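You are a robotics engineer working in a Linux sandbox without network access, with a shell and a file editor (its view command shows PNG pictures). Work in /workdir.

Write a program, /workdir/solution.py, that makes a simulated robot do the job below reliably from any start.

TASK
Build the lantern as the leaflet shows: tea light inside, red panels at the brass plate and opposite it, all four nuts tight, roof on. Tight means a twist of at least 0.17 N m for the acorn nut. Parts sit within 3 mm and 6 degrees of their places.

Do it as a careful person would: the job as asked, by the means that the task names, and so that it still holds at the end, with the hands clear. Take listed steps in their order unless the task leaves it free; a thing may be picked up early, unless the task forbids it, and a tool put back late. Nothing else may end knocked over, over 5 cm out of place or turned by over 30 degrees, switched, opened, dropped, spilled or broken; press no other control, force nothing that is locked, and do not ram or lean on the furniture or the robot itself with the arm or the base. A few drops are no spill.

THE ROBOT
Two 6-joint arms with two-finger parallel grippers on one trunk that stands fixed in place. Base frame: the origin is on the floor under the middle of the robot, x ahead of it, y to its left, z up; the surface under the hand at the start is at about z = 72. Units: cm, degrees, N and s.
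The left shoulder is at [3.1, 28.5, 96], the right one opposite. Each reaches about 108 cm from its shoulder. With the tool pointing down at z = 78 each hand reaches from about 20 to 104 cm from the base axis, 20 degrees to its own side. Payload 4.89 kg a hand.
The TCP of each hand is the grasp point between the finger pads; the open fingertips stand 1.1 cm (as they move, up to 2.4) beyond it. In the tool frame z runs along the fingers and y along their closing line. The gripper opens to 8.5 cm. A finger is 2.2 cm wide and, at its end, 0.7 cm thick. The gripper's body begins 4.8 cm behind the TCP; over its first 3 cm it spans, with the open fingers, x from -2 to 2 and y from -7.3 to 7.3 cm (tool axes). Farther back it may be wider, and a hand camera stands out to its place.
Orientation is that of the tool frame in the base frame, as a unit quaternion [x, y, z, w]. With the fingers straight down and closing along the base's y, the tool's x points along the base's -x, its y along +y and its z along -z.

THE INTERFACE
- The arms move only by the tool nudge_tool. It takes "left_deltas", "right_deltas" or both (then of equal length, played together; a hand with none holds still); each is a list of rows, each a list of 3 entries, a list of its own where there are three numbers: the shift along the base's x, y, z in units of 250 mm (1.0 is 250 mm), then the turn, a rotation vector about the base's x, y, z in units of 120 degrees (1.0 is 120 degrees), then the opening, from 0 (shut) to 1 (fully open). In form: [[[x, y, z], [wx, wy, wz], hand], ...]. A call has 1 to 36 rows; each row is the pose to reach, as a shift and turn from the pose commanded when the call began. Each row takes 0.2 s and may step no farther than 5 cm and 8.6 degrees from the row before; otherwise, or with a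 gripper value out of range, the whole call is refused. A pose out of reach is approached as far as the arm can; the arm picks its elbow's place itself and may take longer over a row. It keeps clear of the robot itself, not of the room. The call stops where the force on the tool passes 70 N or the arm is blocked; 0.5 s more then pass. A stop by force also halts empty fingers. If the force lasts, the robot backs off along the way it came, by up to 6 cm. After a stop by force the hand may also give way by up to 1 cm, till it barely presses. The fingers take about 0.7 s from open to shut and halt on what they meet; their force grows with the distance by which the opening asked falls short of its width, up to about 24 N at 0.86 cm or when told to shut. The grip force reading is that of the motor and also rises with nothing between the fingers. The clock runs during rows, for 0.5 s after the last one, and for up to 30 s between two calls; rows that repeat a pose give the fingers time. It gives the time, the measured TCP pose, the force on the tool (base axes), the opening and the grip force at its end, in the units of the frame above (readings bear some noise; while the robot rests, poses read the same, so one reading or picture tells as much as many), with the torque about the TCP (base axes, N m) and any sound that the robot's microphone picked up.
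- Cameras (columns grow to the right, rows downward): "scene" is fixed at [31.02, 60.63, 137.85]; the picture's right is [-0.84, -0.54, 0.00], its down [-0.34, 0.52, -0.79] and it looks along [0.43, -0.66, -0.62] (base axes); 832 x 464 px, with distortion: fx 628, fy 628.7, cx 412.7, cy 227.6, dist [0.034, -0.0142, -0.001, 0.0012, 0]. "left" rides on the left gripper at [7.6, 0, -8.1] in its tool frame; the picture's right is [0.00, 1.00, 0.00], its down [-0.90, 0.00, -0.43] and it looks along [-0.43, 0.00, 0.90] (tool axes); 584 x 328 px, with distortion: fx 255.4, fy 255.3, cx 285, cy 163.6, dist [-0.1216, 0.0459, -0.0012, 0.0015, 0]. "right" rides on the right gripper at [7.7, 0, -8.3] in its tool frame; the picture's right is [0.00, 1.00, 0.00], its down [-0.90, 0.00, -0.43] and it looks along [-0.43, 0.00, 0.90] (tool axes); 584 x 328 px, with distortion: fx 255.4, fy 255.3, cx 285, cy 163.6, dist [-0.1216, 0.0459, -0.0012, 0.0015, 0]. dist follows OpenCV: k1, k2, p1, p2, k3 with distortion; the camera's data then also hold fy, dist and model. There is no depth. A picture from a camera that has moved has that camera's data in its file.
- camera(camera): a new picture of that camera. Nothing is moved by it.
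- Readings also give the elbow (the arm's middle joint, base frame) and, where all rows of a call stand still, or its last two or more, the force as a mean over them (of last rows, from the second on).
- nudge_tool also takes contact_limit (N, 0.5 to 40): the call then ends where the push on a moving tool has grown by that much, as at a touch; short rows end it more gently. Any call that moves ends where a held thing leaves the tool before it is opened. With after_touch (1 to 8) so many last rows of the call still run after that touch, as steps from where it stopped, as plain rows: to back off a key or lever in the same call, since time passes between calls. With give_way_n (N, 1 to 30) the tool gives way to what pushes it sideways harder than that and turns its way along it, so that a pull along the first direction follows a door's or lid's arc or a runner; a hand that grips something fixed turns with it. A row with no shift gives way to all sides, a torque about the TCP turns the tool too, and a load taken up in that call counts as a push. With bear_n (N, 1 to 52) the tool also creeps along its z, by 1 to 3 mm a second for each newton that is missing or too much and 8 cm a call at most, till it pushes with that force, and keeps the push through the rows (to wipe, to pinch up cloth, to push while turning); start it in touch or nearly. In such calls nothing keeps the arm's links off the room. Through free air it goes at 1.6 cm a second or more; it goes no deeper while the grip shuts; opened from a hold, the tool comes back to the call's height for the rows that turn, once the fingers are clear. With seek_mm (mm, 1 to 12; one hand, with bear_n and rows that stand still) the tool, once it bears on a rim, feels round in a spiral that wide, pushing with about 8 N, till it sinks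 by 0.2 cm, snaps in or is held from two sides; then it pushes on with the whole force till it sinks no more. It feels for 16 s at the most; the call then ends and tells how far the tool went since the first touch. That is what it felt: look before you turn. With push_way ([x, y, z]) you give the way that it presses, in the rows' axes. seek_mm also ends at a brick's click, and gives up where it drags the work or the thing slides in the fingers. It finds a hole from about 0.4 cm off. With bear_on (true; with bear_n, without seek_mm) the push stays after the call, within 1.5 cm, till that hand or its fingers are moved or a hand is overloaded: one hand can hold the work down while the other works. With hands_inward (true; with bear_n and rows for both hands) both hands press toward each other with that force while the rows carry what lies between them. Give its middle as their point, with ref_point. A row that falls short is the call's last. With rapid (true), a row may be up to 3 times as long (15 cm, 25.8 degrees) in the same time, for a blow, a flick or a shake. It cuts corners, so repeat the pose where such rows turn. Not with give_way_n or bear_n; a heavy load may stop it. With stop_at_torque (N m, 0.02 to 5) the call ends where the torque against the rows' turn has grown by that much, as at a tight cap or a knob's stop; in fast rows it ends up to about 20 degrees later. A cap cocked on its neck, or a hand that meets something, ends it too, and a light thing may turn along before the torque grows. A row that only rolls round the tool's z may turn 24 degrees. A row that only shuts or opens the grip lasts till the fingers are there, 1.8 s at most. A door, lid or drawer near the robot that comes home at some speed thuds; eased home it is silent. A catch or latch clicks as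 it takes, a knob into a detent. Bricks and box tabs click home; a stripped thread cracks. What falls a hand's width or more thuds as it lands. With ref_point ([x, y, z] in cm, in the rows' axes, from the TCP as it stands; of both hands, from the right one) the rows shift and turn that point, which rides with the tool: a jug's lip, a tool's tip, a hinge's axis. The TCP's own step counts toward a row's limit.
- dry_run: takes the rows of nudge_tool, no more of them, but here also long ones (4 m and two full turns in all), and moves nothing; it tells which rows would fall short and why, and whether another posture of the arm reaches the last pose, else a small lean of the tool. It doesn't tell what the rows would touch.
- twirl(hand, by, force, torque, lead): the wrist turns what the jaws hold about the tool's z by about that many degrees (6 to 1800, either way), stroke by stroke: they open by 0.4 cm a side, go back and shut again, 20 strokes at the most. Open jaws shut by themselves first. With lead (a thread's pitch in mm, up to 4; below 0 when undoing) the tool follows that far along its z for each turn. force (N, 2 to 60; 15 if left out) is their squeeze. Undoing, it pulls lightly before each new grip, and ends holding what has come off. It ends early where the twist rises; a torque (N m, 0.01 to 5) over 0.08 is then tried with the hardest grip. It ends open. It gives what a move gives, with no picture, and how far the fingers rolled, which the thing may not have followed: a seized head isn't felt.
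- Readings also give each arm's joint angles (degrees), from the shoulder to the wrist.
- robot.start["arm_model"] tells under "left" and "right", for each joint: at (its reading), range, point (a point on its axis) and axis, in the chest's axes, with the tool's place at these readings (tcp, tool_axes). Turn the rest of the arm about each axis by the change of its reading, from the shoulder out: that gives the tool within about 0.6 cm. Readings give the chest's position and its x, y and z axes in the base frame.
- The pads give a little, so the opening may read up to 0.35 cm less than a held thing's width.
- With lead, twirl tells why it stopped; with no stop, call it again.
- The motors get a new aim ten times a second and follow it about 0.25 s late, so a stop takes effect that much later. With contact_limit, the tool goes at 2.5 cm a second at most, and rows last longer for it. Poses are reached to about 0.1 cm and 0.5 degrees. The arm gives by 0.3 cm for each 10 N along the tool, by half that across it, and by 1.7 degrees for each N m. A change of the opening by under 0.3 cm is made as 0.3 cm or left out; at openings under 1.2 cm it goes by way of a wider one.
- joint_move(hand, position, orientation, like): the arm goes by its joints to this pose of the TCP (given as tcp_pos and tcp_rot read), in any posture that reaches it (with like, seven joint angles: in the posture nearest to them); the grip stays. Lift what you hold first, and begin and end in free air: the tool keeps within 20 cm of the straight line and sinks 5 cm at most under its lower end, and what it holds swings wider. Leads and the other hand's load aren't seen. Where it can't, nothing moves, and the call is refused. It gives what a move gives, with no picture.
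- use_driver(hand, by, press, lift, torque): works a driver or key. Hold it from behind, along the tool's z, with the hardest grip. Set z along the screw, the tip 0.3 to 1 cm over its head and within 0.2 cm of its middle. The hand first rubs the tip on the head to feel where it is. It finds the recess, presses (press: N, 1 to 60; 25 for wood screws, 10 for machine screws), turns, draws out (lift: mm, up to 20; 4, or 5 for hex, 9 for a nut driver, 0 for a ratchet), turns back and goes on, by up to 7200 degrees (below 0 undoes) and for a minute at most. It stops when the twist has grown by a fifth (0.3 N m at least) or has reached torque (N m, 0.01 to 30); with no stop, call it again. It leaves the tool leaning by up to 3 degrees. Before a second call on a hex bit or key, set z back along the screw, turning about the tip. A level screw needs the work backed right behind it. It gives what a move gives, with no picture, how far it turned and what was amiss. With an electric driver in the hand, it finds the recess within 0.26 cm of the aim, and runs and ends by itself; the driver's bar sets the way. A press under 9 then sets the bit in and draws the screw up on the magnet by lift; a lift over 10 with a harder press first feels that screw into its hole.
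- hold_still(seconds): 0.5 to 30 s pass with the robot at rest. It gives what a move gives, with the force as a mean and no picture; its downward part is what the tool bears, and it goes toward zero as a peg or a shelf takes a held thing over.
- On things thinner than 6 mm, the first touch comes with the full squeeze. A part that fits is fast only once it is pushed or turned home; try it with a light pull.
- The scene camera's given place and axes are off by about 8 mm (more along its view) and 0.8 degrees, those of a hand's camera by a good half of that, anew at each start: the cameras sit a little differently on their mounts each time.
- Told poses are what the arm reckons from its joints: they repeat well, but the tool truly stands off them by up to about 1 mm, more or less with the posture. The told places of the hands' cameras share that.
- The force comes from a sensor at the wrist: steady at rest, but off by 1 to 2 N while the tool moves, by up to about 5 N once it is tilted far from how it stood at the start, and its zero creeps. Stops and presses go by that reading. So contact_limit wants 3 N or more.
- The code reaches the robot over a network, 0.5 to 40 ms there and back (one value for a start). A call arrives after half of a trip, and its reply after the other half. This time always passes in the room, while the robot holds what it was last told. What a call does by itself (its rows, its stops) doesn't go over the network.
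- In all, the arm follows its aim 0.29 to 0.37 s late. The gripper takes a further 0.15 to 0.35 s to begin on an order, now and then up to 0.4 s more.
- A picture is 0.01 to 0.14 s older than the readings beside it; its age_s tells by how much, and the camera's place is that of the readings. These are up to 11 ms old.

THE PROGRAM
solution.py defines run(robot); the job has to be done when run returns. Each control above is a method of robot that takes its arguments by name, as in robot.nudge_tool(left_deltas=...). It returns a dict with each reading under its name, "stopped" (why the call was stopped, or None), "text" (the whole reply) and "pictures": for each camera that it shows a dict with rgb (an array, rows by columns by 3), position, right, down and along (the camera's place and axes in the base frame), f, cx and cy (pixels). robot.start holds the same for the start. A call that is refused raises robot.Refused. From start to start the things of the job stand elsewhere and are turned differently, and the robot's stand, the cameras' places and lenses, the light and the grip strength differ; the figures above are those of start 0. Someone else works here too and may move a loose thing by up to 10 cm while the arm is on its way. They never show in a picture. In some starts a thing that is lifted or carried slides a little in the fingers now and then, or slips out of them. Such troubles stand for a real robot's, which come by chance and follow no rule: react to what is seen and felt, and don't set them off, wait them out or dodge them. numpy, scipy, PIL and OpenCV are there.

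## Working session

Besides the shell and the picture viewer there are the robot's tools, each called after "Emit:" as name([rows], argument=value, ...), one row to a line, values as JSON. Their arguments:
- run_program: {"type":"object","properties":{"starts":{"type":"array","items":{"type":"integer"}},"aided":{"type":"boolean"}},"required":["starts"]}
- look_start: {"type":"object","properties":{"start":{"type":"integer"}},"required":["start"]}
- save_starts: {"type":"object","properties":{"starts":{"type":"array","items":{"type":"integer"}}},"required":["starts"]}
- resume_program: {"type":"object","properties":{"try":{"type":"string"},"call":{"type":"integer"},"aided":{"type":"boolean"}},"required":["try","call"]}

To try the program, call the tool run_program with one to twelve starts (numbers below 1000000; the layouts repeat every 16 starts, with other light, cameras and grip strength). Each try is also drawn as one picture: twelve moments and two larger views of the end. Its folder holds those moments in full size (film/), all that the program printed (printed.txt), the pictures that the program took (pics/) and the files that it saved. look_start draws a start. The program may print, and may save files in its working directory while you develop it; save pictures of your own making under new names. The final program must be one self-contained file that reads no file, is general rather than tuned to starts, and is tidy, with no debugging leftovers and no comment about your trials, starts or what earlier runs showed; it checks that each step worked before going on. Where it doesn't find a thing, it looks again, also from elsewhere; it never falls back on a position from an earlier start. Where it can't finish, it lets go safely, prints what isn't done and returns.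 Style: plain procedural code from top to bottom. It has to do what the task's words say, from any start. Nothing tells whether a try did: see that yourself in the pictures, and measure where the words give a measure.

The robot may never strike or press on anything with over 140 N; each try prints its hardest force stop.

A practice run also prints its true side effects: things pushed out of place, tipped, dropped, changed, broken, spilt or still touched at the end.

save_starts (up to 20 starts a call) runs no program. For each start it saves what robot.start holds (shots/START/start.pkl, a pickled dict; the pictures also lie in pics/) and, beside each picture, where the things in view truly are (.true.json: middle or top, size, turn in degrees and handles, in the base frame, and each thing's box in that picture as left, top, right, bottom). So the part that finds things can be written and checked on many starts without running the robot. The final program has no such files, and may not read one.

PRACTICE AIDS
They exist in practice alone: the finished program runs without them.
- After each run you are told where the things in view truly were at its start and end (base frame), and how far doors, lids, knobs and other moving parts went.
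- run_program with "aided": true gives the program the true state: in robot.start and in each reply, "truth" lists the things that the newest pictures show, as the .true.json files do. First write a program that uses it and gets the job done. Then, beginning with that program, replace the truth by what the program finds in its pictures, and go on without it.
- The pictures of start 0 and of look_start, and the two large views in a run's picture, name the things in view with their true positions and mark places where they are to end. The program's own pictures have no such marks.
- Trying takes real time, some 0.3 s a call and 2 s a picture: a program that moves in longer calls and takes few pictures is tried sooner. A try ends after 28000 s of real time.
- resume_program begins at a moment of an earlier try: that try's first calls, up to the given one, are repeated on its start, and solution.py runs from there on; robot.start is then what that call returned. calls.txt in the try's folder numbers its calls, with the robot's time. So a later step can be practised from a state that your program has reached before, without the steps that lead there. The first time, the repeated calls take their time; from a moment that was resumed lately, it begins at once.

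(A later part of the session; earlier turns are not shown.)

```bash
cd /workdir && cat src/h_look.py
```

```text
# ------------------------------------------------------------------------------------------ looking round

MOUNT = pose((7.68, 0, -8.33), -25.45 * Y) @ spin(90)


def free_the_bench_for(hand):
    other = OTHER[hand]
    if other != STATE["giver"] and distance(tool_of(other), PARKED[other]) > 2:
        travel(other, PARKED[other])


def look_from(hand, tool):
    free_the_bench_for(hand)
    if STATE["opening"][hand] < FULL_OPENING and gap(moved(tool_of(hand), hand_boxes(FULL_OPENING)), obstacles()) > 0.5:
        set_opening(hand, FULL_OPENING)
    travel(hand, tool)
    if STATE["opening"][hand] < FULL_OPENING:
        set_opening(hand, FULL_OPENING)
    return take_view(hand)


def aimed_at(point, away, yaw, lean):
    """The tool's pose that has a point in the clear part of the picture, so far away."""
    tool = tool_pose((0, 0, 0), yaw, lean)
    return shifted(tool, point - apply(tool @ MOUNT, away * np.array([0, -0.17, 0.985])))


def vantages(hand, points, away, count, thing=None):
    """Reachable poses that show some points well and from as different sides as can be."""
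    middle, others, everything, options = points.mean(axis=0), obstacles(thing), obstacles(), []
    for yaw, sideways, forward in itertools.product((0, -45, 45, -90, 90), (0, -20, 20), (0, -18, -35, 18)):
        tool = aimed_at(middle, away, yaw, (sideways, forward, 0))
        cost, eye = effort(hand, tool), (tool @ MOUNT)[:3, 3]
        if cost < np.inf and clearance(hand, tool, hand_boxes(FULL_OPENING), everything) > 2:
            cost += 12 * hidden(eye, points, others[2:], 0.6).mean() + whim(0.5)
            if thing is not None and "panel" in thing["kind"]:
                cost += max(0, 45 - abs(90 - angle(eye - middle, thing["at"][:3, 1]))) / 3
            options.append((cost, tool, eye - middle))
    chosen = []

    def worth(option):
        apart = [angle(option[2], other[2]) + norm(turn_of(option[1] @ inv(other[1]))) / 4 for other in chosen]
        return min(apart + [60]) / 8 - option[0]

    while options and len(chosen) < count:
        chosen.append(options.pop(max(range(len(options)), key=lambda i: worth(options[i]))))
    return sorted((option[1] for option in chosen), key=lambda tool: lean_and_yaw(tool)[1])


def overview(hand, stations):
    """Pictures of spots of the bench, given as x, y, the distance and the tool's yaw for the left hand."""
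    side, views = 1 if hand == "left" else -1, []
    for x, y, away, yaw in stations:
        point = apply(STATE["bench"], (x, side * y, 0))
        tools = (aimed_at(point, away, side * yaw, forward * Y) for forward in (0, -10, -20, -30, -40))
        views += [look_from(hand, tool) for tool in itertools.islice((t for t in tools if spare_reach(hand, t) > 0), 1)]
    return views


def learn_pine(view):
    """Takes the colour of the pine board, the largest bright and warm thing in a picture, as the camera's measure."""
    pixels = view["rgb"].reshape(-1, 3) + 1
    warm, yellow = np.log(pixels[:, 0] / pixels[:, 1]), np.log(pixels[:, 1] / pixels[:, 2])
    pixels = pixels[(warm > 0) & (warm < 0.3) & (yellow > 0.12) & (yellow < 0.42) & (warm + yellow > 0.2)]
    STATE["pine"][view["hand"]] = np.median(pixels[pixels[:, 1] > 0.72 * np.percentile(pixels[:, 1], 90)], axis=0)


def colour_share(views, colour, points):
    """How much of a colour the pictures show at some points."""
    shares = [sample(colour_map(view, colour), project(view, points)[None])[0][in_sight(view, points, NO_BOXES)]
              for view in views]
    return np.mean(np.concatenate(shares + [[0]]))


def find_base():
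    """Finds the base roughly, and tells it from the frame by its solid middle. Returns the pictures."""
    rounds = ([(-10, 8, 44, 0), (2, -8, 44, 0), (6, 12, 44, 0)],
              [(-20, 0, 48, 0), (10, -20, 46, 30), (10, 25, 46, -30)])
    views, middle = [], flat(circle(2), 1.8)
    for stations in rounds:
        views += overview("right", stations)
        learn_pine(views[0])
        found = [fit("base", at, views, play=(2, 2, 2, 0, 0, 10), reaches=(12, 8, 6, 4, 3, 3))
                 for at in likely_poses("base", views, True, 5)]
        for at, share in sorted(found, key=lambda result: -result[1]):
            if share > 0.3 and colour_share(views, "walnut", apply(at, middle)) > 0.6:
                STATE["bench"] = at @ spin(-90 * round(yaw_of(at) / 90))
                return views
    raise Trouble("the lantern's base is not to be seen")


def calibrate(hand, views):
    """Finds how a camera truly sits on its hand, and where the base stands, from pictures of the base."""
    outline = apply(STATE["bench"], np.vstack([flat(6.6 * CORNERS, 1.9), flat(RODS, 12.4)]))
    for away in (27, 31):
        views = views + [look_from(hand, tool) for tool in vantages(hand, outline - 3 * Z, away, 7)]
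        STATE["mount_error"][hand] = np.eye(4)
        at, share = fit("base", STATE["bench"], views, play=(2, 2, 1, 0, 0, 5), reaches=(18, 14, 10, 7, 5, 3, 2, 2),
                        mount=True)
        if share > 0.55:
            STATE["bench"] = at
            return views
    raise Trouble(f"the {hand} camera's pictures of the base don't agree")


def find_brass_plate(views):
    sides = [STATE["bench"] @ spin(turn) for turn in (0, 90, 180, 270)]
    plate = flat([(-5.95, y) for y in np.linspace(-1.5, 1.5, 7)], 1.8)
    shares = [colour_share(views, "brass", apply(at, plate)) for at in sides]
    if max(shares) < 0.25:
        raise Trouble("the brass plate is not to be seen")
    STATE["base"] = sides[np.argmax(shares)]


def follow_base(views):
    """Where the pictures show that the base has moved, the board and the parts in the lantern have moved with it."""
    blockers = other_things()
    stayed = fit("base", STATE["base"], views, blockers, (0.05, 0.05, 0.01, 0, 0, 0.3), (3, 2))[1]
    at, share = fit("base", STATE["base"], views, blockers, (2, 2, 0.01, 0, 0, 8), (16, 12, 8, 5, 3, 2, 2))
    if share > max(stayed + 0.1, 0.3):
        change = at @ inv(STATE["base"])
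        STATE["base"], STATE["bench"] = at, change @ STATE["bench"]
        for thing in STATE["things"]:
            thing["at"] = change @ thing["at"]
        for view in views:
            view.pop("cells", None)


def survey(needed):
    """Finds all loose things anew. Where one of the needed kind is missing, it looks again from elsewhere."""
    rounds = ([(-22, 14, 36, 0), (-8, 30, 36, 0), (2, 22, 34, 70), (6, 16, 34, 0), (2, 12, 36, -60)],
              [(-28, 30, 30, 40), (-28, 4, 30, -40), (-6, 36, 28, -50), (10, 30, 28, 0), (14, 8, 28, -70),
               (0, 0, 30, 80)])
    views, former = [], [thing for thing in STATE["things"] if thing["slot"] is None]
    for stations in rounds:
        views += overview("left", stations) + overview("right", stations)
        STATE["things"] = [thing for thing in STATE["things"] if thing["slot"] is not None]
        follow_base(views)
        for upright in (True, False):
            for kind in ("frame", "roof", "red panel", "green panel", "post", "tea light", "nut"):
                search(kind, views, upright, former)
        if not missing(needed):
            return


def inspect(thing, more=0):
    """Fits a thing to close pictures, so many more than usual, and returns these."""
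    kind, at = thing["kind"], thing["at"]
    corners = PARTS[kind]["hulls"][0][0]
    points = apply(at, corners[corners[:, 2] > 0.3])
    if "panel" in kind or kind == "post":
        points += middle_of(kind, at) - points.mean(axis=0)
    hand = min(HANDS, key=lambda hand: norm(points[0] - SHOULDERS[hand]) - 8 * (hand == STATE["hand"]))
    away = 15 + 0.9 * np.ptp(corners, axis=0).max()
    for farther in (0, 4, 8):
        tools = vantages(hand, points, away + farther, more + (3 if kind == "nut" else 2), thing)
        if len(tools) > 1:
            views = [look_from(hand, tool) for tool in tools]
            at, share = best_fit(kind, look_alikes(kind, at) + any_way_up(kind, at), views, thing)
            if share > 0.4:
                thing["at"], STATE["hand"] = at, hand
                return views
            break
    raise Trouble(f"the {kind} is not where it was")
```

```bash
cd /workdir && cat src/d_camera.py src/e_fit.py src/f_search.py
```

```text
# ---------------------------------------------------------------------------------------------- pictures

def take_view(hand):
    """A picture of a hand's camera, with all that is needed to use it later."""
    picture = STATE["robot"].camera(camera=hand)["pictures"][hand]
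    told = pose(picture["position"])
    told[:3, :3] = Rotation.from_matrix(np.array([picture[k] for k in ("right", "down", "along")]).T).as_matrix()
    return {"hand": hand, "told": told, "tool": tool_of(hand), "opening": float(reading(hand, "opening")),
            "rgb": cv2.GaussianBlur(np.asarray(picture["rgb"], np.float32), (0, 0), 0.7),
            "focal": np.array([picture["f"], picture.get("fy", picture["f"])]),
            "middle": np.array([picture["cx"], picture["cy"]]),
            "dist": np.array(picture.get("dist", np.zeros(5)), float), "maps": {}}


def camera_of(view):
    return view["told"] @ STATE["mount_error"][view["hand"]]


def project(view, points):
    local = apply(inv(camera_of(view)), points)
    x, y = np.clip(local[:, :2] / np.maximum(local[:, 2:], 1e-3), -2, 2).T
    k1, k2, p1, p2, k3 = view["dist"]
    r2 = x * x + y * y
    gain = 1 + r2 * (k1 + r2 * (k2 + r2 * k3))
    return np.stack([x * gain + 2 * p1 * x * y + p2 * (r2 + 2 * x * x),
                     y * gain + p1 * (r2 + 2 * y * y) + 2 * p2 * x * y], axis=1) * view["focal"] + view["middle"]


def sample(image, pixels):
    """The image's values at an array of pixels (rows by columns by 2)."""
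    return cv2.remap(image, pixels.astype(np.float32), None, cv2.INTER_LINEAR, borderMode=cv2.BORDER_REPLICATE)


def in_sight(view, points, blockers):
    pixels = project(view, points)
    inside = ((pixels > 3) & (pixels < np.array(view["rgb"].shape[1::-1]) - 4)).all(axis=1)
    fingers = moved(view["tool"], hand_boxes(view["opening"])[5:]) + 0.06 * (np.arange(15) >= 12)
    return inside & ~hidden(camera_of(view)[:3, 3], points, np.vstack([blockers, fingers]))


def ramp(values, zero, one):
    return np.clip((values - zero) / (one - zero), 0, 1)


def colour_map(view, colour):
    """How much each pixel looks like a colour, judged against the pine board in the same camera."""
    if colour not in view["maps"]:
        red, green, blue = np.log((view["rgb"] + 6) / (STATE["pine"][view["hand"]] + 6)).transpose(2, 0, 1)
        warm, yellow = red - green, green - blue
        rules = {
            "walnut": [(green, -0.15, -0.45), (warm - 0.6 * yellow, 0.0, 0.1), (yellow, 0.35, 0.2), (warm, 0.55, 0.4)],
            "wood": [(warm + yellow, 0.1, 0.4), (yellow, 0.05, 0.25), (yellow - 2 * warm, 0.4, 0.15)],
            "brass": [(yellow - 1.6 * warm, 0.1, 0.35), (yellow, 0.05, 0.3), (warm, -0.25, -0.12)],
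            "amber": [(yellow, 0.1, 0.45), (warm, -0.2, -0.05)],
            "white": [(yellow, -0.02, -0.1), (warm, -0.25, -0.15), (warm, 0.03, -0.03), (green, -0.75, -0.45)],
            "red": [(warm - yellow, 0.3, 0.65)],
            "green": [(yellow - warm, 0.35, 0.65), (warm, -0.15, -0.35), (yellow, -0.05, 0.1)],
            "steel": [(warm + yellow, -0.08, -0.22), (warm, -0.3, -0.22)],
            "dark": [(green, -0.8, -1.6)],
        }
        view["maps"][colour] = np.prod([ramp(*rule) for rule in rules[colour]], axis=0).astype(np.float32)
    return view["maps"][colour]


# ------------------------------------------------------------------------------- fitting parts to pictures

def edge_points(view, kind, at, blockers):
    """Points on a part's visible edges: for each colour their places on the part and their ways outward."""
    part, eye = PARTS[kind], apply(inv(at), camera_of(view)[:3, 3])
    lines = []
    for corners, colour in part["hulls"]:
        order = cv2.convexHull(project(view, apply(at, corners)).astype(np.float32), returnPoints=False)
        lines.append((corners[order[:, 0]], colour, 1))
    for corners, facing, colour, side in part["loops"]:
        if angle(facing, eye - corners.mean(axis=0)) < 72:
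            lines.append((corners, colour, side))
    found = []
    for corners, colour, side in lines:
        corners = np.vstack([corners, corners[:1]])
        pixels = project(view, apply(at, corners))
        lengths = np.concatenate([[0], np.cumsum(norm(np.diff(pixels, axis=0), axis=1))])
        count = int(min(lengths[-1] / 3, 140)) if lengths[-1] > 15 else 0
        marks = (np.arange(count) + 0.5) * lengths[-1] / count
        points, ahead = (np.column_stack([np.interp(m, lengths, c) for c in corners.T]) for m in (marks, marks + 0.3))
        way = project(view, apply(at, ahead)) - project(view, apply(at, points))
        side = side * np.sign(cv2.contourArea(pixels.astype(np.float32), oriented=True))
        outward = side * way[:, ::-1] * (1, -1) / (norm(way, axis=1, keepdims=True) + 1e-9)
        found.append((points, outward, np.full(count, colour)))
    points, outward, colours = (np.concatenate(column) for column in zip(*found))
    seen = in_sight(view, apply(at, points), np.vstack([blockers, moved(at, part["shades"])]))
    return points[seen], outward[seen], colours[seen]


def find_edges(view, pixels, outward, colours, reach):
    """How far outward from each pixel its colour ends, and how clearly."""
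    steps = np.arange(-reach - 3, reach + 4)
    grid = pixels[:, None] + steps[:, None] * outward[:, None]
    rgb, share = sample(view["rgb"], grid), np.zeros(grid.shape[:2])
    for colour in set(colours):
        share[colours == colour] = sample(colour_map(view, colour), grid[colours == colour])
    slope = norm(rgb[:, 2:] - rgb[:, :-2], axis=2)[:, 1:-1]
    clear = np.clip(share[:, :-4] - share[:, 4:], 0, 1) * np.minimum(slope / 12, 1)
    best = 1 + (slope ** 0.5 * clear / (1 + (steps[2:-2] / reach) ** 2))[:, 1:-1].argmax(axis=1)
    before, peak, after = (slope[np.arange(len(best)), best + k] for k in (-1, 0, 1))
    between_steps = np.clip((after - before) / np.maximum(2 * (2 * peak - before - after), 1e-3), -1, 1)
    return steps[2:-2][best] + between_steps, clear[np.arange(len(best)), best]


def fit(kind, guess, views, blockers=NO_BOXES, play=(2, 2, 2, 30, 30, 30), reaches=(8, 6, 4, 3, 2, 2), pivot=None,
        mount=False):
    """Fits a part's edges to pictures. It may shift and turn by about its play, along and round the pivot's axes.

    With mount, the camera's place on the hand is fitted too. Returns the pose and the share of the edges seen.
    """
    pivot = pose(middle_of(kind, guess)) if pivot is None else pivot
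    spread = np.maximum([*play, 0.4] + [1, 1, 1, 1.5, 1.5, 1.5] * mount, 1e-3)
    values, share = np.zeros(len(spread)), 0.0

    def settle(values):
        if mount:
            STATE["mount_error"][views[0]["hand"]] = pose(values[7:10], values[10:])
        return pivot @ pose(values[:3], values[3:6]) @ inv(pivot) @ guess

    def misses(values):
        at = settle(values)
        return np.concatenate([((project(view, apply(at, points)) - edges) * outward).sum(axis=1) + values[6]
                               for view, points, outward, edges, _ in matches])

    for reach in reaches:
        at, matches = settle(values), []
        for view in views:
            points, outward, colours = edge_points(view, kind, at, blockers)
            if len(points):
                pixels = project(view, apply(at, points))
                offsets, clear = find_edges(view, pixels, outward, colours, reach)
                matches.append((view, points, outward, pixels + offsets[:, None] * outward, clear))
        if not matches:
            return guess, 0.0
        clear, miss = np.concatenate([match[4] for match in matches]), misses(values)
        slopes = np.column_stack([(misses(values + step) - miss) / 1e-3 for step in 1e-3 * np.eye(len(values))])
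        for scale in reach * np.array([0.7, 0.4, 0.25]):
            weights = 0.5 * clear / (1 + (miss / scale) ** 2) ** 2
            step = -np.linalg.solve(slopes.T * weights @ slopes + np.diag(spread ** -2.0),
                                    slopes.T @ (weights * miss) + values / spread ** 2)
            values, miss = values + step, miss + slopes @ step
        share = np.sum(np.minimum(2 * clear, 1) / (1 + (miss / 1.2) ** 4)) / (len(miss) + 8)
    return settle(values), share


# ------------------------------------------------------------------------------------- searching for parts

CELL, MARGIN = 0.5, 18
REGION = ((-47, 31), (-55, 49), (-3, 17))
FLOORS = np.array([-0.9, 0, 1.2, 1.8, 10.8, 11.6, 12.3])


def colour_volume(views, colour, known):
    """For each cell of the space over the bench, how well the pictures agree that it has a colour.

    The fingers and the known boxes are left out of the pictures.
    """
    cells = np.stack(np.meshgrid(*(np.arange(*span, CELL) for span in REGION), indexing="ij"), axis=-1)
    sums = 0
    for view in views:
        clear = np.pad(np.ones(np.array(view["rgb"].shape[:2]) - 2, np.float32), 1)
        for row in np.vstack([known, moved(view["tool"], hand_boxes(view["opening"])[5:])]):
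            corners = row[:3] + prism(CORNERS, -1, 1) * (row[12:] + 0.15) @ row[3:12].reshape(3, 3)
            cv2.fillConvexPoly(clear, cv2.convexHull(project(view, corners).astype(np.int32)), 0)
        if "cells" not in view:
            view["cells"] = project(view, apply(STATE["bench"], cells.reshape(-1, 3))).astype(np.float32)
        image = np.dstack([clear * colour_map(view, colour), clear])
        sums = sums + sample(image, view["cells"].reshape(len(cells), -1, 2))
    return (sums[..., 0] / np.maximum(sums[..., 1], 1.6)).reshape(cells.shape[:3]) ** 2


def attitudes(kind, upright):
    """The ways a part may be turned, as closely spaced as its size and shape call for."""
    period, length = PARTS[kind]["period"], np.ptp(PARTS[kind]["hulls"][0][0], axis=0).max()
    step = 90 / round(length / 1.6)
    turns = [spin(turn) for turn in np.arange(0, period or 1, step * 0.7)]
    if upright or kind == "nut":
        return turns
    ways = [spin(heading) @ pose(turn=tilt * X) for tilt in np.arange(0, 181 if kind == "roof" else 91, step)
            for heading in np.linspace(0, 360, 1 + int(360 / step * np.sin(np.radians(tilt))), endpoint=False)]
    if "panel" in kind:
        return [way @ turn @ pose(turn=90 * X) for way in ways for turn in turns[:len(turns) // 2:2]]
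    return [way @ turn for way in ways for turn in (turns[:1] if kind == "post" else turns[::2])]


def likely_poses(kind, views, upright, count):
    """Poses at which a part would rest, be filled with its colour and have none of it round it."""
    corners, colour = PARTS[kind]["hulls"][0]
    fixed = {"base": NO_BOXES, "frame": PARTS["base"]["boxes"]}.get(kind, HOLDERS)
    known = np.vstack([moved(STATE["bench"], fixed), other_things()])
    volume, half = colour_volume(views, colour, known), np.ptp(corners, axis=0) / 2
    volume = np.ascontiguousarray(volume.transpose(2, 0, 1))
    grid = np.array(list(itertools.product((-1, -0.4, 0.4, 1), (-1, -0.4, 0.4, 1), (-1, 0, 1))))
    inner, outer = grid * half * 0.7, grid[np.abs(grid).max(axis=1) == 1] * (half + 0.9)
    if kind == "frame":
        window = np.abs(inner).max(axis=1) < 3
        inner, outer = inner[~window], np.vstack([outer, inner[window]])
    lifts = [pose((floor - foot_of(kind, turn)) * Z) @ turn
             for turn in attitudes(kind, upright) for floor in FLOORS[:3 if upright and kind != "nut" else None]]
    rows, columns = np.array(volume.shape[1:]) - 2 * MARGIN
    best, which = np.zeros((rows, columns), np.float32), np.zeros((rows, columns), int)
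    for index, lift in enumerate(lifts):
        score = 0
        for points, weight in ((inner, 1.0), (outer, -0.8)):
            cells = apply(placed(lift, middle_of(kind, lift)[2] * Z), points) - REGION[2][0] * Z
            cells = np.clip(np.round(cells / CELL) + (MARGIN, MARGIN, 0), 0, (2 * MARGIN, 2 * MARGIN, len(volume) - 1))
            score += weight / len(points) * sum(volume[k, i:i + rows, j:j + columns] for i, j, k in cells.astype(int))
        which[score > best], best = index, np.maximum(score, best)
    peaks = np.argwhere((best == maximum_filter(best, 5)) & (best > 0.08))
    poses = []
    for cell in sorted(map(tuple, peaks), key=lambda cell: -best[cell]):
        lift, place = lifts[which[cell]], np.array(REGION)[:2, 0] + np.add(cell, MARGIN) * CELL
        at = STATE["bench"] @ shifted(lift, [*(place - middle_of(kind, lift)[:2]), 0])
        if len(poses) < count and (kind == "base" or fits_in(kind, at, 1.3)):
            poses.append(at)
    return poses


def overlap(kind, at, thing=None):
    """How deep a part at a pose would be inside the bench or another thing."""
    return -gap(moved(at, PARTS[kind]["boxes"]), obstacles(thing, pins=False))


def fits_in(kind, at, slack, thing=None):
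    """Whether a part could rest there: it is next to something, and not inside it."""
    taken = any(norm(middle_of(kind, at) - middle_of(other["kind"], other["at"])) < 1.5
                and (other["kind"] == kind or "panel" in kind and "panel" in other["kind"])
                for other in STATE["things"] if other is not thing)
    return not taken and -1.5 < overlap(kind, at, thing) < slack


def look_alikes(kind, at):
    """Poses that a part's rough shape doesn't tell from this one."""
    middle = pose(PARTS[kind]["middle"] * Z)
    turns = {"tea light": [180 * X], "post": [30 * Z, 60 * Z], "roof": [30 * Z, 60 * Z], "frame": [], "nut": []}
    return [at] + [at @ middle @ pose(turn=turn) @ inv(middle) for turn in turns.get(kind, [90 * Y, 180 * Y, 270 * Y])]


def any_way_up(kind, at):
    """The poses of a round part with its middle in the same place."""
    return [pose(middle_of(kind, at), heading * Z) @ pose(turn=tilt * X) @ pose(-PARTS[kind]["middle"] * Z)
            for tilt, count in ((0, 1), (45, 6), (90, 10), (125, 8), (180, 1)) if not PARTS[kind]["period"]
            for heading in np.arange(count) * 360 / count]


def levelled(kind, at):
    """The poses near this one that have a face flat on a floor."""
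    upward = at[:3, :3] @ (at[2, 0], at[2, 1], 0) / max(norm(at[2, :2]), 1e-9)
    rims = [np.cos(tilt) * at[:3, 2] + np.sin(tilt) * upward for tilt in np.radians([0, 45, 90, 123, 180])]
    face = max(np.vstack([at[:3, :3].T, -at[:3, :3].T]) if PARTS[kind]["period"] else rims, key=lambda way: way[2])
    axis, middle = np.cross(face, Z), middle_of(kind, at)
    level = pose(middle, axis / max(norm(axis), 1e-9) * angle(face, Z)) @ shifted(at, -middle)
    return [shifted(level, drop * Z) for drop in FLOORS + STATE["bench"][2, 3] - foot_of(kind, level)
            if angle(face, Z) < 20 and abs(drop) < 1.1]


def best_fit(kind, guesses, views, thing=None):
    """The best pose that a part can take near any of the guesses, and the share of its edges seen there.

    A pose that is level or in the part's place is preferred, and one that is sunk into something else is doubted.
    """
    blockers = obstacles(thing)[2:]
    results = sorted((fit(kind, at, views, blockers) for at in guesses), key=lambda result: -result[1])
    for level in [level for at, _ in results[:2] for level in levelled(kind, at)]:
        at, share = fit(kind, level, views, blockers, (2, 2, 0.03, 0, 0, 30), (5, 3, 2, 2))
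        results.append((at, share + 0.045))
    ranked = [(share - 0.6 * max(0, overlap(kind, at, thing) - 0.3), at, share) for at, share in results]
    for seat in (STATE["base"] @ slot for slot in SLOTS[kind]):
        if norm(middle_of(kind, seat) - middle_of(kind, results[0][0])) < 1.5:
            at, share = fit(kind, seat, views, blockers, (0.1, 0.1, 0.3 if kind == "nut" else 0.03, 1, 1, 2), (3, 2, 2))
            ranked.append((share + 0.06, at, share + 0.06))
    possible = [option for option in ranked if fits_in(kind, option[1], 0.8, thing)]
    return max(possible, key=lambda option: option[0], default=(0, guesses[0], 0.0))[1:]


def missing(kind):
    return len(SLOTS[kind]) - sum(thing["kind"] == kind for thing in STATE["things"])


def search(kind, views, upright, former):
    """Adds the parts of a kind that the pictures show to the known things, the clearest first."""
    while missing(kind):
        guesses = likely_poses(kind, views, upright, 4) + [thing["at"] for thing in former if thing["kind"] == kind]
        found = [best_fit(kind, look_alikes(kind, at), views) for at in guesses if fits_in(kind, at, 1.3)]
        at, share = max(found, key=lambda result: result[1], default=(None, 0))
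        if share < (0.5 if upright else 0.42):
            return
        STATE["things"].append({"kind": kind, "at": at, "slot": None})
```

```bash
cd /workdir && cat src/z_dev.py && cat s2.py && cat mk.py build.sh lg.sh ed.py && ls runs | tail -30
```

```text
# ======== development hooks (not part of the final file)
import os, pickle, time, traceback, functools
np.set_printoptions(precision=2, suppress=True, linewidth=200)
DEV = {"views": [], "truth": [], "depth": 0, "t0": time.time()}
KIND = {'acorn nut': ('nut', 1.2), 'electric tea light': ('tea light', 1.85), 'grooved post': ('post', 4.8), 'star panel': ('red panel', 4.45),
        'tree panel': ('green panel', 4.45), 'lantern roof': ('roof', 2.5), 'top frame': ('frame', .4), 'lantern base': ('base', 6.15)}
def log(*a):
    with open('log.txt', 'a') as f: print(f"[{STATE['reply']['time_s']:.0f}s c{DEV.get('calls',0)} v{len(DEV['views'])}]" + ' ' * DEV['depth'], *a, file=f)
def vs_truth(kind, at):
    c = apply(at, dict(KIND.values())[kind] * Z)
    T = [t for t in DEV['truth'] if KIND.get(t['name'], [0])[0] == kind]
    out = f"{c} tilt {tilt_of(at):.0f} yaw {yaw_of(at):.1f}"
    if T:
        t = min(T, key=lambda t: norm(c - t['centre'])); out += f" err {c - t['centre']} true tilt {t['tilt']} yaw {t['yaw']}"
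    return out
def tp(T):
    l, y = lean_and_yaw(T); return f"{T[:3,3]} yaw {y:.0f} lean {l[:2].round(0)}"
class Spy:
    def __init__(s, robot): s.r = robot; s.start = robot.start; s.Refused = robot.Refused
    def __getattr__(s, name):
        def call(**k):
            r = getattr(s.r, name)(**k); DEV['calls'] = DEV.get('calls', 0) + 1
            if 'truth' in r and name == 'camera': DEV['truth'] = r['truth']
            if name == 'camera': DEV['pic'] = r['pictures'][k['camera']]
            elif 'leant on' in r['text']: log('LEANT', [l for l in r['text'].split('\n') if 'leant' in l])
            elif 'crack' in r['text']: log('CRACK', r['text'][:300])
            elif r['stopped']:
                h = 'left' if 'left_deltas' in k else 'right'; STATE['reply'] = r
                log('  >', *(f'{a[:7]}={b}' for a, b in k.items() if 'deltas' not in a and a != 'push_way'), str(r['stopped']).split('): ')[-1].split(';')[0].replace('the force on the tool changed by as much as was asked', 'touch')[:70], tp(tool_of(h)), 'F', reading(h, 'ft_force'), 'T', reading(h, 'ft_torque'), 'o', reading(h, 'opening'))
            return r
        return call
def hook(name, after=None, before=None):
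    f = globals()[name]
    @functools.wraps(f)
    def g(*a, **k):
        if before: before(*a, **k)
        t = time.process_time(); r = f(*a, **k); DEV['dt'] = time.process_time() - t
        if after: after(r, *a, **k)
        return r
    globals()[name] = g
def snapshot():
    return {k: pickle.loads(pickle.dumps(v)) for k, v in STATE.items() if k not in ('robot', 'reply')}
def _view(w, hand):
    DEV['views'].append(dict(hand=hand, pic=DEV['pic'], truth=DEV['truth'], tag=DEV.get('tag', ''), call=DEV['calls'], state=snapshot(),
                             reply={k: v for k, v in STATE['reply'].items() if k not in ('pictures', 'truth')}))
hook('take_view', _view)
for n in ('calibrate', 'survey', 'inspect', 'pick', 'line_up'): hook(n, before=lambda *a, n=n, **k: DEV.update(tag=n))
hook('calibrate', lambda r, h, v: log('calibrated', h, vs_truth('base', STATE['bench']), STATE['mount_error'][h][:3, 3], turn_of(STATE['mount_error'][h]), 'pine', STATE['pine'][h]))
hook('survey', lambda r, k: log('survey', f"{DEV['dt']:.0f}s", 'missing', [k for k in SLOTS if missing(k)], '; '.join(f"{t['kind']} {middle_of(t['kind'],t['at']).round(1)} t{tilt_of(t['at']):.0f}" for t in STATE['things'] if t['slot'] is None)))
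hook('inspect', lambda r, t, *a: log('inspected', t['kind'], r[0]['hand'], f"q {DEV['q']:.2f}", vs_truth(t['kind'], t['at']), 'slot', seated_slot(t)))
hook('best_fit', lambda r, *a: DEV.update(q=r[1]))
hook('nudge_plan', lambda r, t: log('nudge', r[0], tp(r[1]), r[2], r[3], f"{DEV['dt']:.1f}s"))
def _ny(p):
    T = [t for t in STATE['reply'].get('truth', ()) if t['name'] == 'acorn nut' and norm(t['centre'] - p) < 3]
    return T and f"{T[0]['yaw']:.0f}"
hook('stroke', lambda r, h, p, f, s, st, **k: DEV.setdefault('tw', []).append(f"{_ny(p)}{'!' * r}{'s' * (st < 5)}"))
hook('follow_base', lambda r, v: norm(DEV['b0'] - STATE['base']) > 1e-6 and log('BASE MOVED', (STATE['base'] - DEV['b0'])[:3, 3], yaw_of(STATE['base'])), lambda v: DEV.update(b0=STATE['base']))
hook('plan_for', lambda p, t: log('NO PLAN') if p is None else log('plan', f"{DEV['dt']:.1f}s", p['hand'], f"cost {p['cost']:.1f} w {p['grip']['width']} o {p['opening']:.1f}/{p['target']['opening']:.1f}", tp(p['at'] @ p['grip']['pose']), '-> slot', p['target']['slot'], p['target']['giver'] or '', tp(p['target']['at'] @ p['grip']['pose'])))
hook('pick', lambda r, t, p, v: log('picked', 'o', reading(p['hand'], 'opening'), 'grip', reading(p['hand'], 'gripper_force')))
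hook('line_up', lambda r, h, t, g: log('lined', vs_truth(t['kind'], tool_of(h) @ t['in_hand']), '| moved in hand', (tool_of(h) @ (t['in_hand'] - DEV['ih']))[:3, 3], f"bq {DEV.get('bq', 0):.2f}", 'target shift', (r @ t['in_hand'] - g['at'])[:3, 3]), lambda h, t, g: DEV.update(ih=t['in_hand']))
hook('stroke_plan', lambda r, n: log('strokes', r[0], tp(r[1]), r[2], f"{DEV['dt']:.1f}s"))
hook('tighten', lambda r, n: log('tight', ' '.join(DEV.pop('tw', []))))
def _trouble(self, text): Exception.__init__(self, text); log('TROUBLE', text, '<', ' < '.join(f.name for f in traceback.extract_stack()[-2:-9:-1] if f.name != 'g'))
Trouble.__init__ = _trouble
SCEN = {}
_travel, _free_slots = travel, free_slots
def travel(hand, goal, held=None):
    todo = held is not None and DEV['scen'].get(DEV.pop('final', 0), {}).get(held['kind'])
    part = todo.pop(0) if todo else None
    if part is None: return _travel(hand, goal, held)
    real = globals()['follow']
    def cut(hand, path, **k):
        globals()['follow'] = real; n = max(2, int(len(path) * part)); real(hand, path[:n])
        log('DEV DROP', held['kind'], 'from', middle_of(held['kind'], tool_of(hand) @ held['in_hand']))
        set_opening(hand, min(8.5, held['grip']['width'] + .6)); set_opening(hand, 0); return 'dev drop'
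    globals()['follow'] = cut
    return _travel(hand, goal, held)
hook('put', before=lambda h, t, g: DEV.update(final='drop' if g['slot'] is not None else 'hdrop'))
def free_slots(kind): return [] if kind in DEV['scen'].get('skip', ()) else _free_slots(kind)
hook('reach_over_edges', lambda r, h, t, o: log('over edges', tp(tool_of(h)), 'planned', tp(t), 'F', reading(h, 'ft_force')))
hook('start_thread', lambda r, h, n, s, z: log('thread', r, 'dz', (tool_of(h) - s)[:3, 3], 'F', reading(h, 'ft_force')))
hook('set_aside', before=lambda h, t: log('set aside', t['kind']))
_fit = fit
def fit(kind, *a, **k):
    r = _fit(kind, *a, **k)
    if kind == 'base': DEV['bq'] = r[1]
    return r
_put, _hand_over, _survey = put, hand_over, survey
def put(hand, thing, target):
    S = DEV['scen']
    if not (S.get('lay') and 'panel' in thing['kind'] and target['slot'] is not None): return _put(hand, thing, target)
    C = [STATE['bench'] @ pose((-22, 10, -.4), t * Z) @ pose(turn=35 * X) @ inv(thing['in_hand']) for t in range(0, 360, 45)]
    travel(hand, min(C, key=lambda T: effort(hand, T)), thing); set_opening(hand, 2); move(hand, tool_of(hand) @ pose(-4 * Z), step=1); set_opening(hand, 0); raise Trouble('dev dump')
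def hand_over(thing, plan):
    S, hand = DEV['scen'], plan['hand']
    if not S.get('lay') or thing['grip']['width'] < 8.2 or DEV.pop('laid', 0): DEV.pop('laid', 0); return _hand_over(thing, plan)
    x, y, turn = S['lay'].pop(0)
    C = [STATE['bench'] @ pose((x + dx, y, 2.7), (turn + k) * Z) @ pose(turn=s * X) @ pose(-4.45 * Z) @ inv(thing['in_hand']) for k in (0, 180) for s in (90, -90) for dx in (0, 6, -6)]
    C = [T for T in C if effort(hand, T) < np.inf and clearance(hand, T, hand_boxes(8.5), obstacles(thing)) > .15]
    if not C: log('cannot lay'); return _hand_over(thing, plan)
    T = min(C, key=lambda T: effort(hand, T)); travel(hand, shifted(T, 4 * Z), thing); move(hand, T, step=1); set_opening(hand, 8.5); shift(hand, 5 * Z, step=1)
    DEV['laid'] = 1; STATE['held'] = None; STATE['setbacks'] = 0; raise Trouble('dev lay')
def survey(kind):
    if STATE['reply']['time_s'] > DEV['scen'].get('stop', 1e9): raise RuntimeError('dev stop')
    return _survey(kind)
_advance, _tighten = advance, tighten
def tighten(nut): return None if DEV['scen'].get('notight') else _tighten(nut)
def advance(kind):
    S = DEV['scen']
    if S.get('twist', (None,))[0] == kind:
        _, slot, deg = S.pop('twist'); hand = 'left'
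        post = next(t for t in STATE['things'] if t['kind'] == 'post' and t['slot'] == slot)
        T = min((a @ grips_at((0, 0, 8.0), 2.0, (1.4,), pitches=(0,))[0]['pose'] for a in equal_poses('post', post['at'])), key=lambda T: effort(hand, T))
        free_the_bench_for(hand); set_opening(hand, 3.6); travel(hand, shifted(T, 5 * Z)); move(hand, T, step=1); set_opening(hand, 0)
        move(hand, shifted(T, 1.0 * Z), step=.3); U = round_about(T[:3, 3], shifted(T, 1.0 * Z), deg); move(hand, U); move(hand, shifted(U, -.3 * Z)); set_opening(hand, 3.6); shift(hand, 6 * Z, step=1)
        STATE['setbacks'] = 1; log('DEV TWIST')
    if STATE['reply']['time_s'] > S.get('stop', 1e9): raise RuntimeError('dev stop')
    return _advance(kind)
def resumed(name, index, robot):
    STATE.update(pickle.load(open(f'/workdir/runs/{name}/views.pkl', 'rb'))[index]['state']); STATE.update(robot=robot, reply=robot.start)
_run = run
def run(robot):
    DEV['scen'] = SCEN.get(int(os.getcwd().split('start')[-1]), {}); STATE['reply'] = robot.start; log('scenario', DEV['scen'], os.getcwd())
    try: (globals().get('dev_run') or _run)(Spy(robot))
    except Exception: log('CRASH', traceback.format_exc())
    finally:
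        log('end', f"{time.time() - DEV['t0']:.0f}s real"); pickle.dump(DEV['views'], open('views.pkl', 'wb'))
P = ('red panel', 'green panel'); L = ('frame', 'nut', 'roof'); N = None; T = 'tea light'
NU = dict(skip=(T, *P, 'roof'), stop=1250, tilted=1, notight=1)
SCEN = {103: dict(skip=('nut',), stop=1250),
        110: dict(skip=(T, *L), stop=1250, twist=('red panel', 1, 35)),
        114: dict(skip=(T, *L), stop=1250, twist=('red panel', 0, -25)),
        104: dict(NU, hdrop={'nut': [.5, N, .7, N, .3]}, drop={'nut': [.6, N, .75, N, .8]}),
        112: dict(NU, hdrop={'nut': [.8, N, .4, .6]}, drop={'nut': [N, .7, N, .85]}),
        125: dict(NU, hdrop={'nut': [.3, .9]}, drop={'nut': [.7, .8, N, .5]}),
        124: dict(skip=(T, *P, 'roof'), stop=1250),
        113: dict(skip=L, stop=1250, drop={'red panel': [.85, N, .95], 'green panel': [.75, N, .9]}),
        121: dict(skip=L, stop=1250, drop={'red panel': [.9, N, .7], 'green panel': [.99, N, .8]}),
        119: dict(skip=L, stop=1250, drop={'red panel': [N, .8], 'green panel': [.85, .9, N, .95]})}
"""mk.py scen.py : dev build with scenarios"""
import sys,os
os.system('./build.sh '+(sys.argv[1] if len(sys.argv)>1 else ''))
#!/bin/bash
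# build.sh [final | extra.py]
cd /workdir
if [ "$1" = final ]; then cat src/[a-x]*.py > solution.py; else cat src/[a-x]*.py src/z_dev.py $1 > solution.py; fi
python3 -m pyflakes solution.py 2>/dev/null; python3 -c "import solution"
#!/bin/bash
# lg.sh run from_s to_s : compact log
awk -v a=${2:-0} -v b=${3:-99999} '{t=substr($1,2)+0} t>=a && t<=b' runs/$1/log.txt | grep -v "stop_at=0.12 None\|  > contact=[45] touch\|  > stop_at=0.15 None\|^.\{,22\}tight$" | sed -e 's/; the commanded pose.*//' -e 's/ < .*//' -e 's/  */ /g' -e 's/\[ /[/g' -e 's/ \]/]/g' -e 's/-0\.\([] ]\)/0\1/g' -e 's/ 0\.\([] ]\)/ 0\1/g' -e 's/\[0\. /[0 /g' -e 's/ lean \[0 0\]//g' -e 's/ yaw [-0-9.]* err/ err/' -e 's/\(true tilt [0-9]*\) yaw [-0-9.]*/\1/' -e 's/ target shift.*//' | cut -c1-${4:-170}
def sub(p,old,new):
    p='/workdir/src/'+p if '/' not in p else p
    s=open(p).read(); assert old in s,(p,old); open(p,'w').write(s.replace(old,new))
def subfn(p,start,end,new):
    p='/workdir/src/'+p if '/' not in p else p
    s=open(p).read(); a=s.index(start); b=s.index(end,a+1) if end else len(s); open(p,'w').write(s[:a]+new+s[b:])
025_start1
025_start66
025_start67
025_start69
025_start70
025_start71
025_start75
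025_start76
025_start78
025_start9
026_start100
026_start101
026_start102
026_start103
026_start104
026_start105
026_start106
026_start107
026_start108
026_start109
029_start103
029_start104
029_start110
029_start112
029_start113
029_start114
029_start119
029_start121
029_start124
029_start125
```

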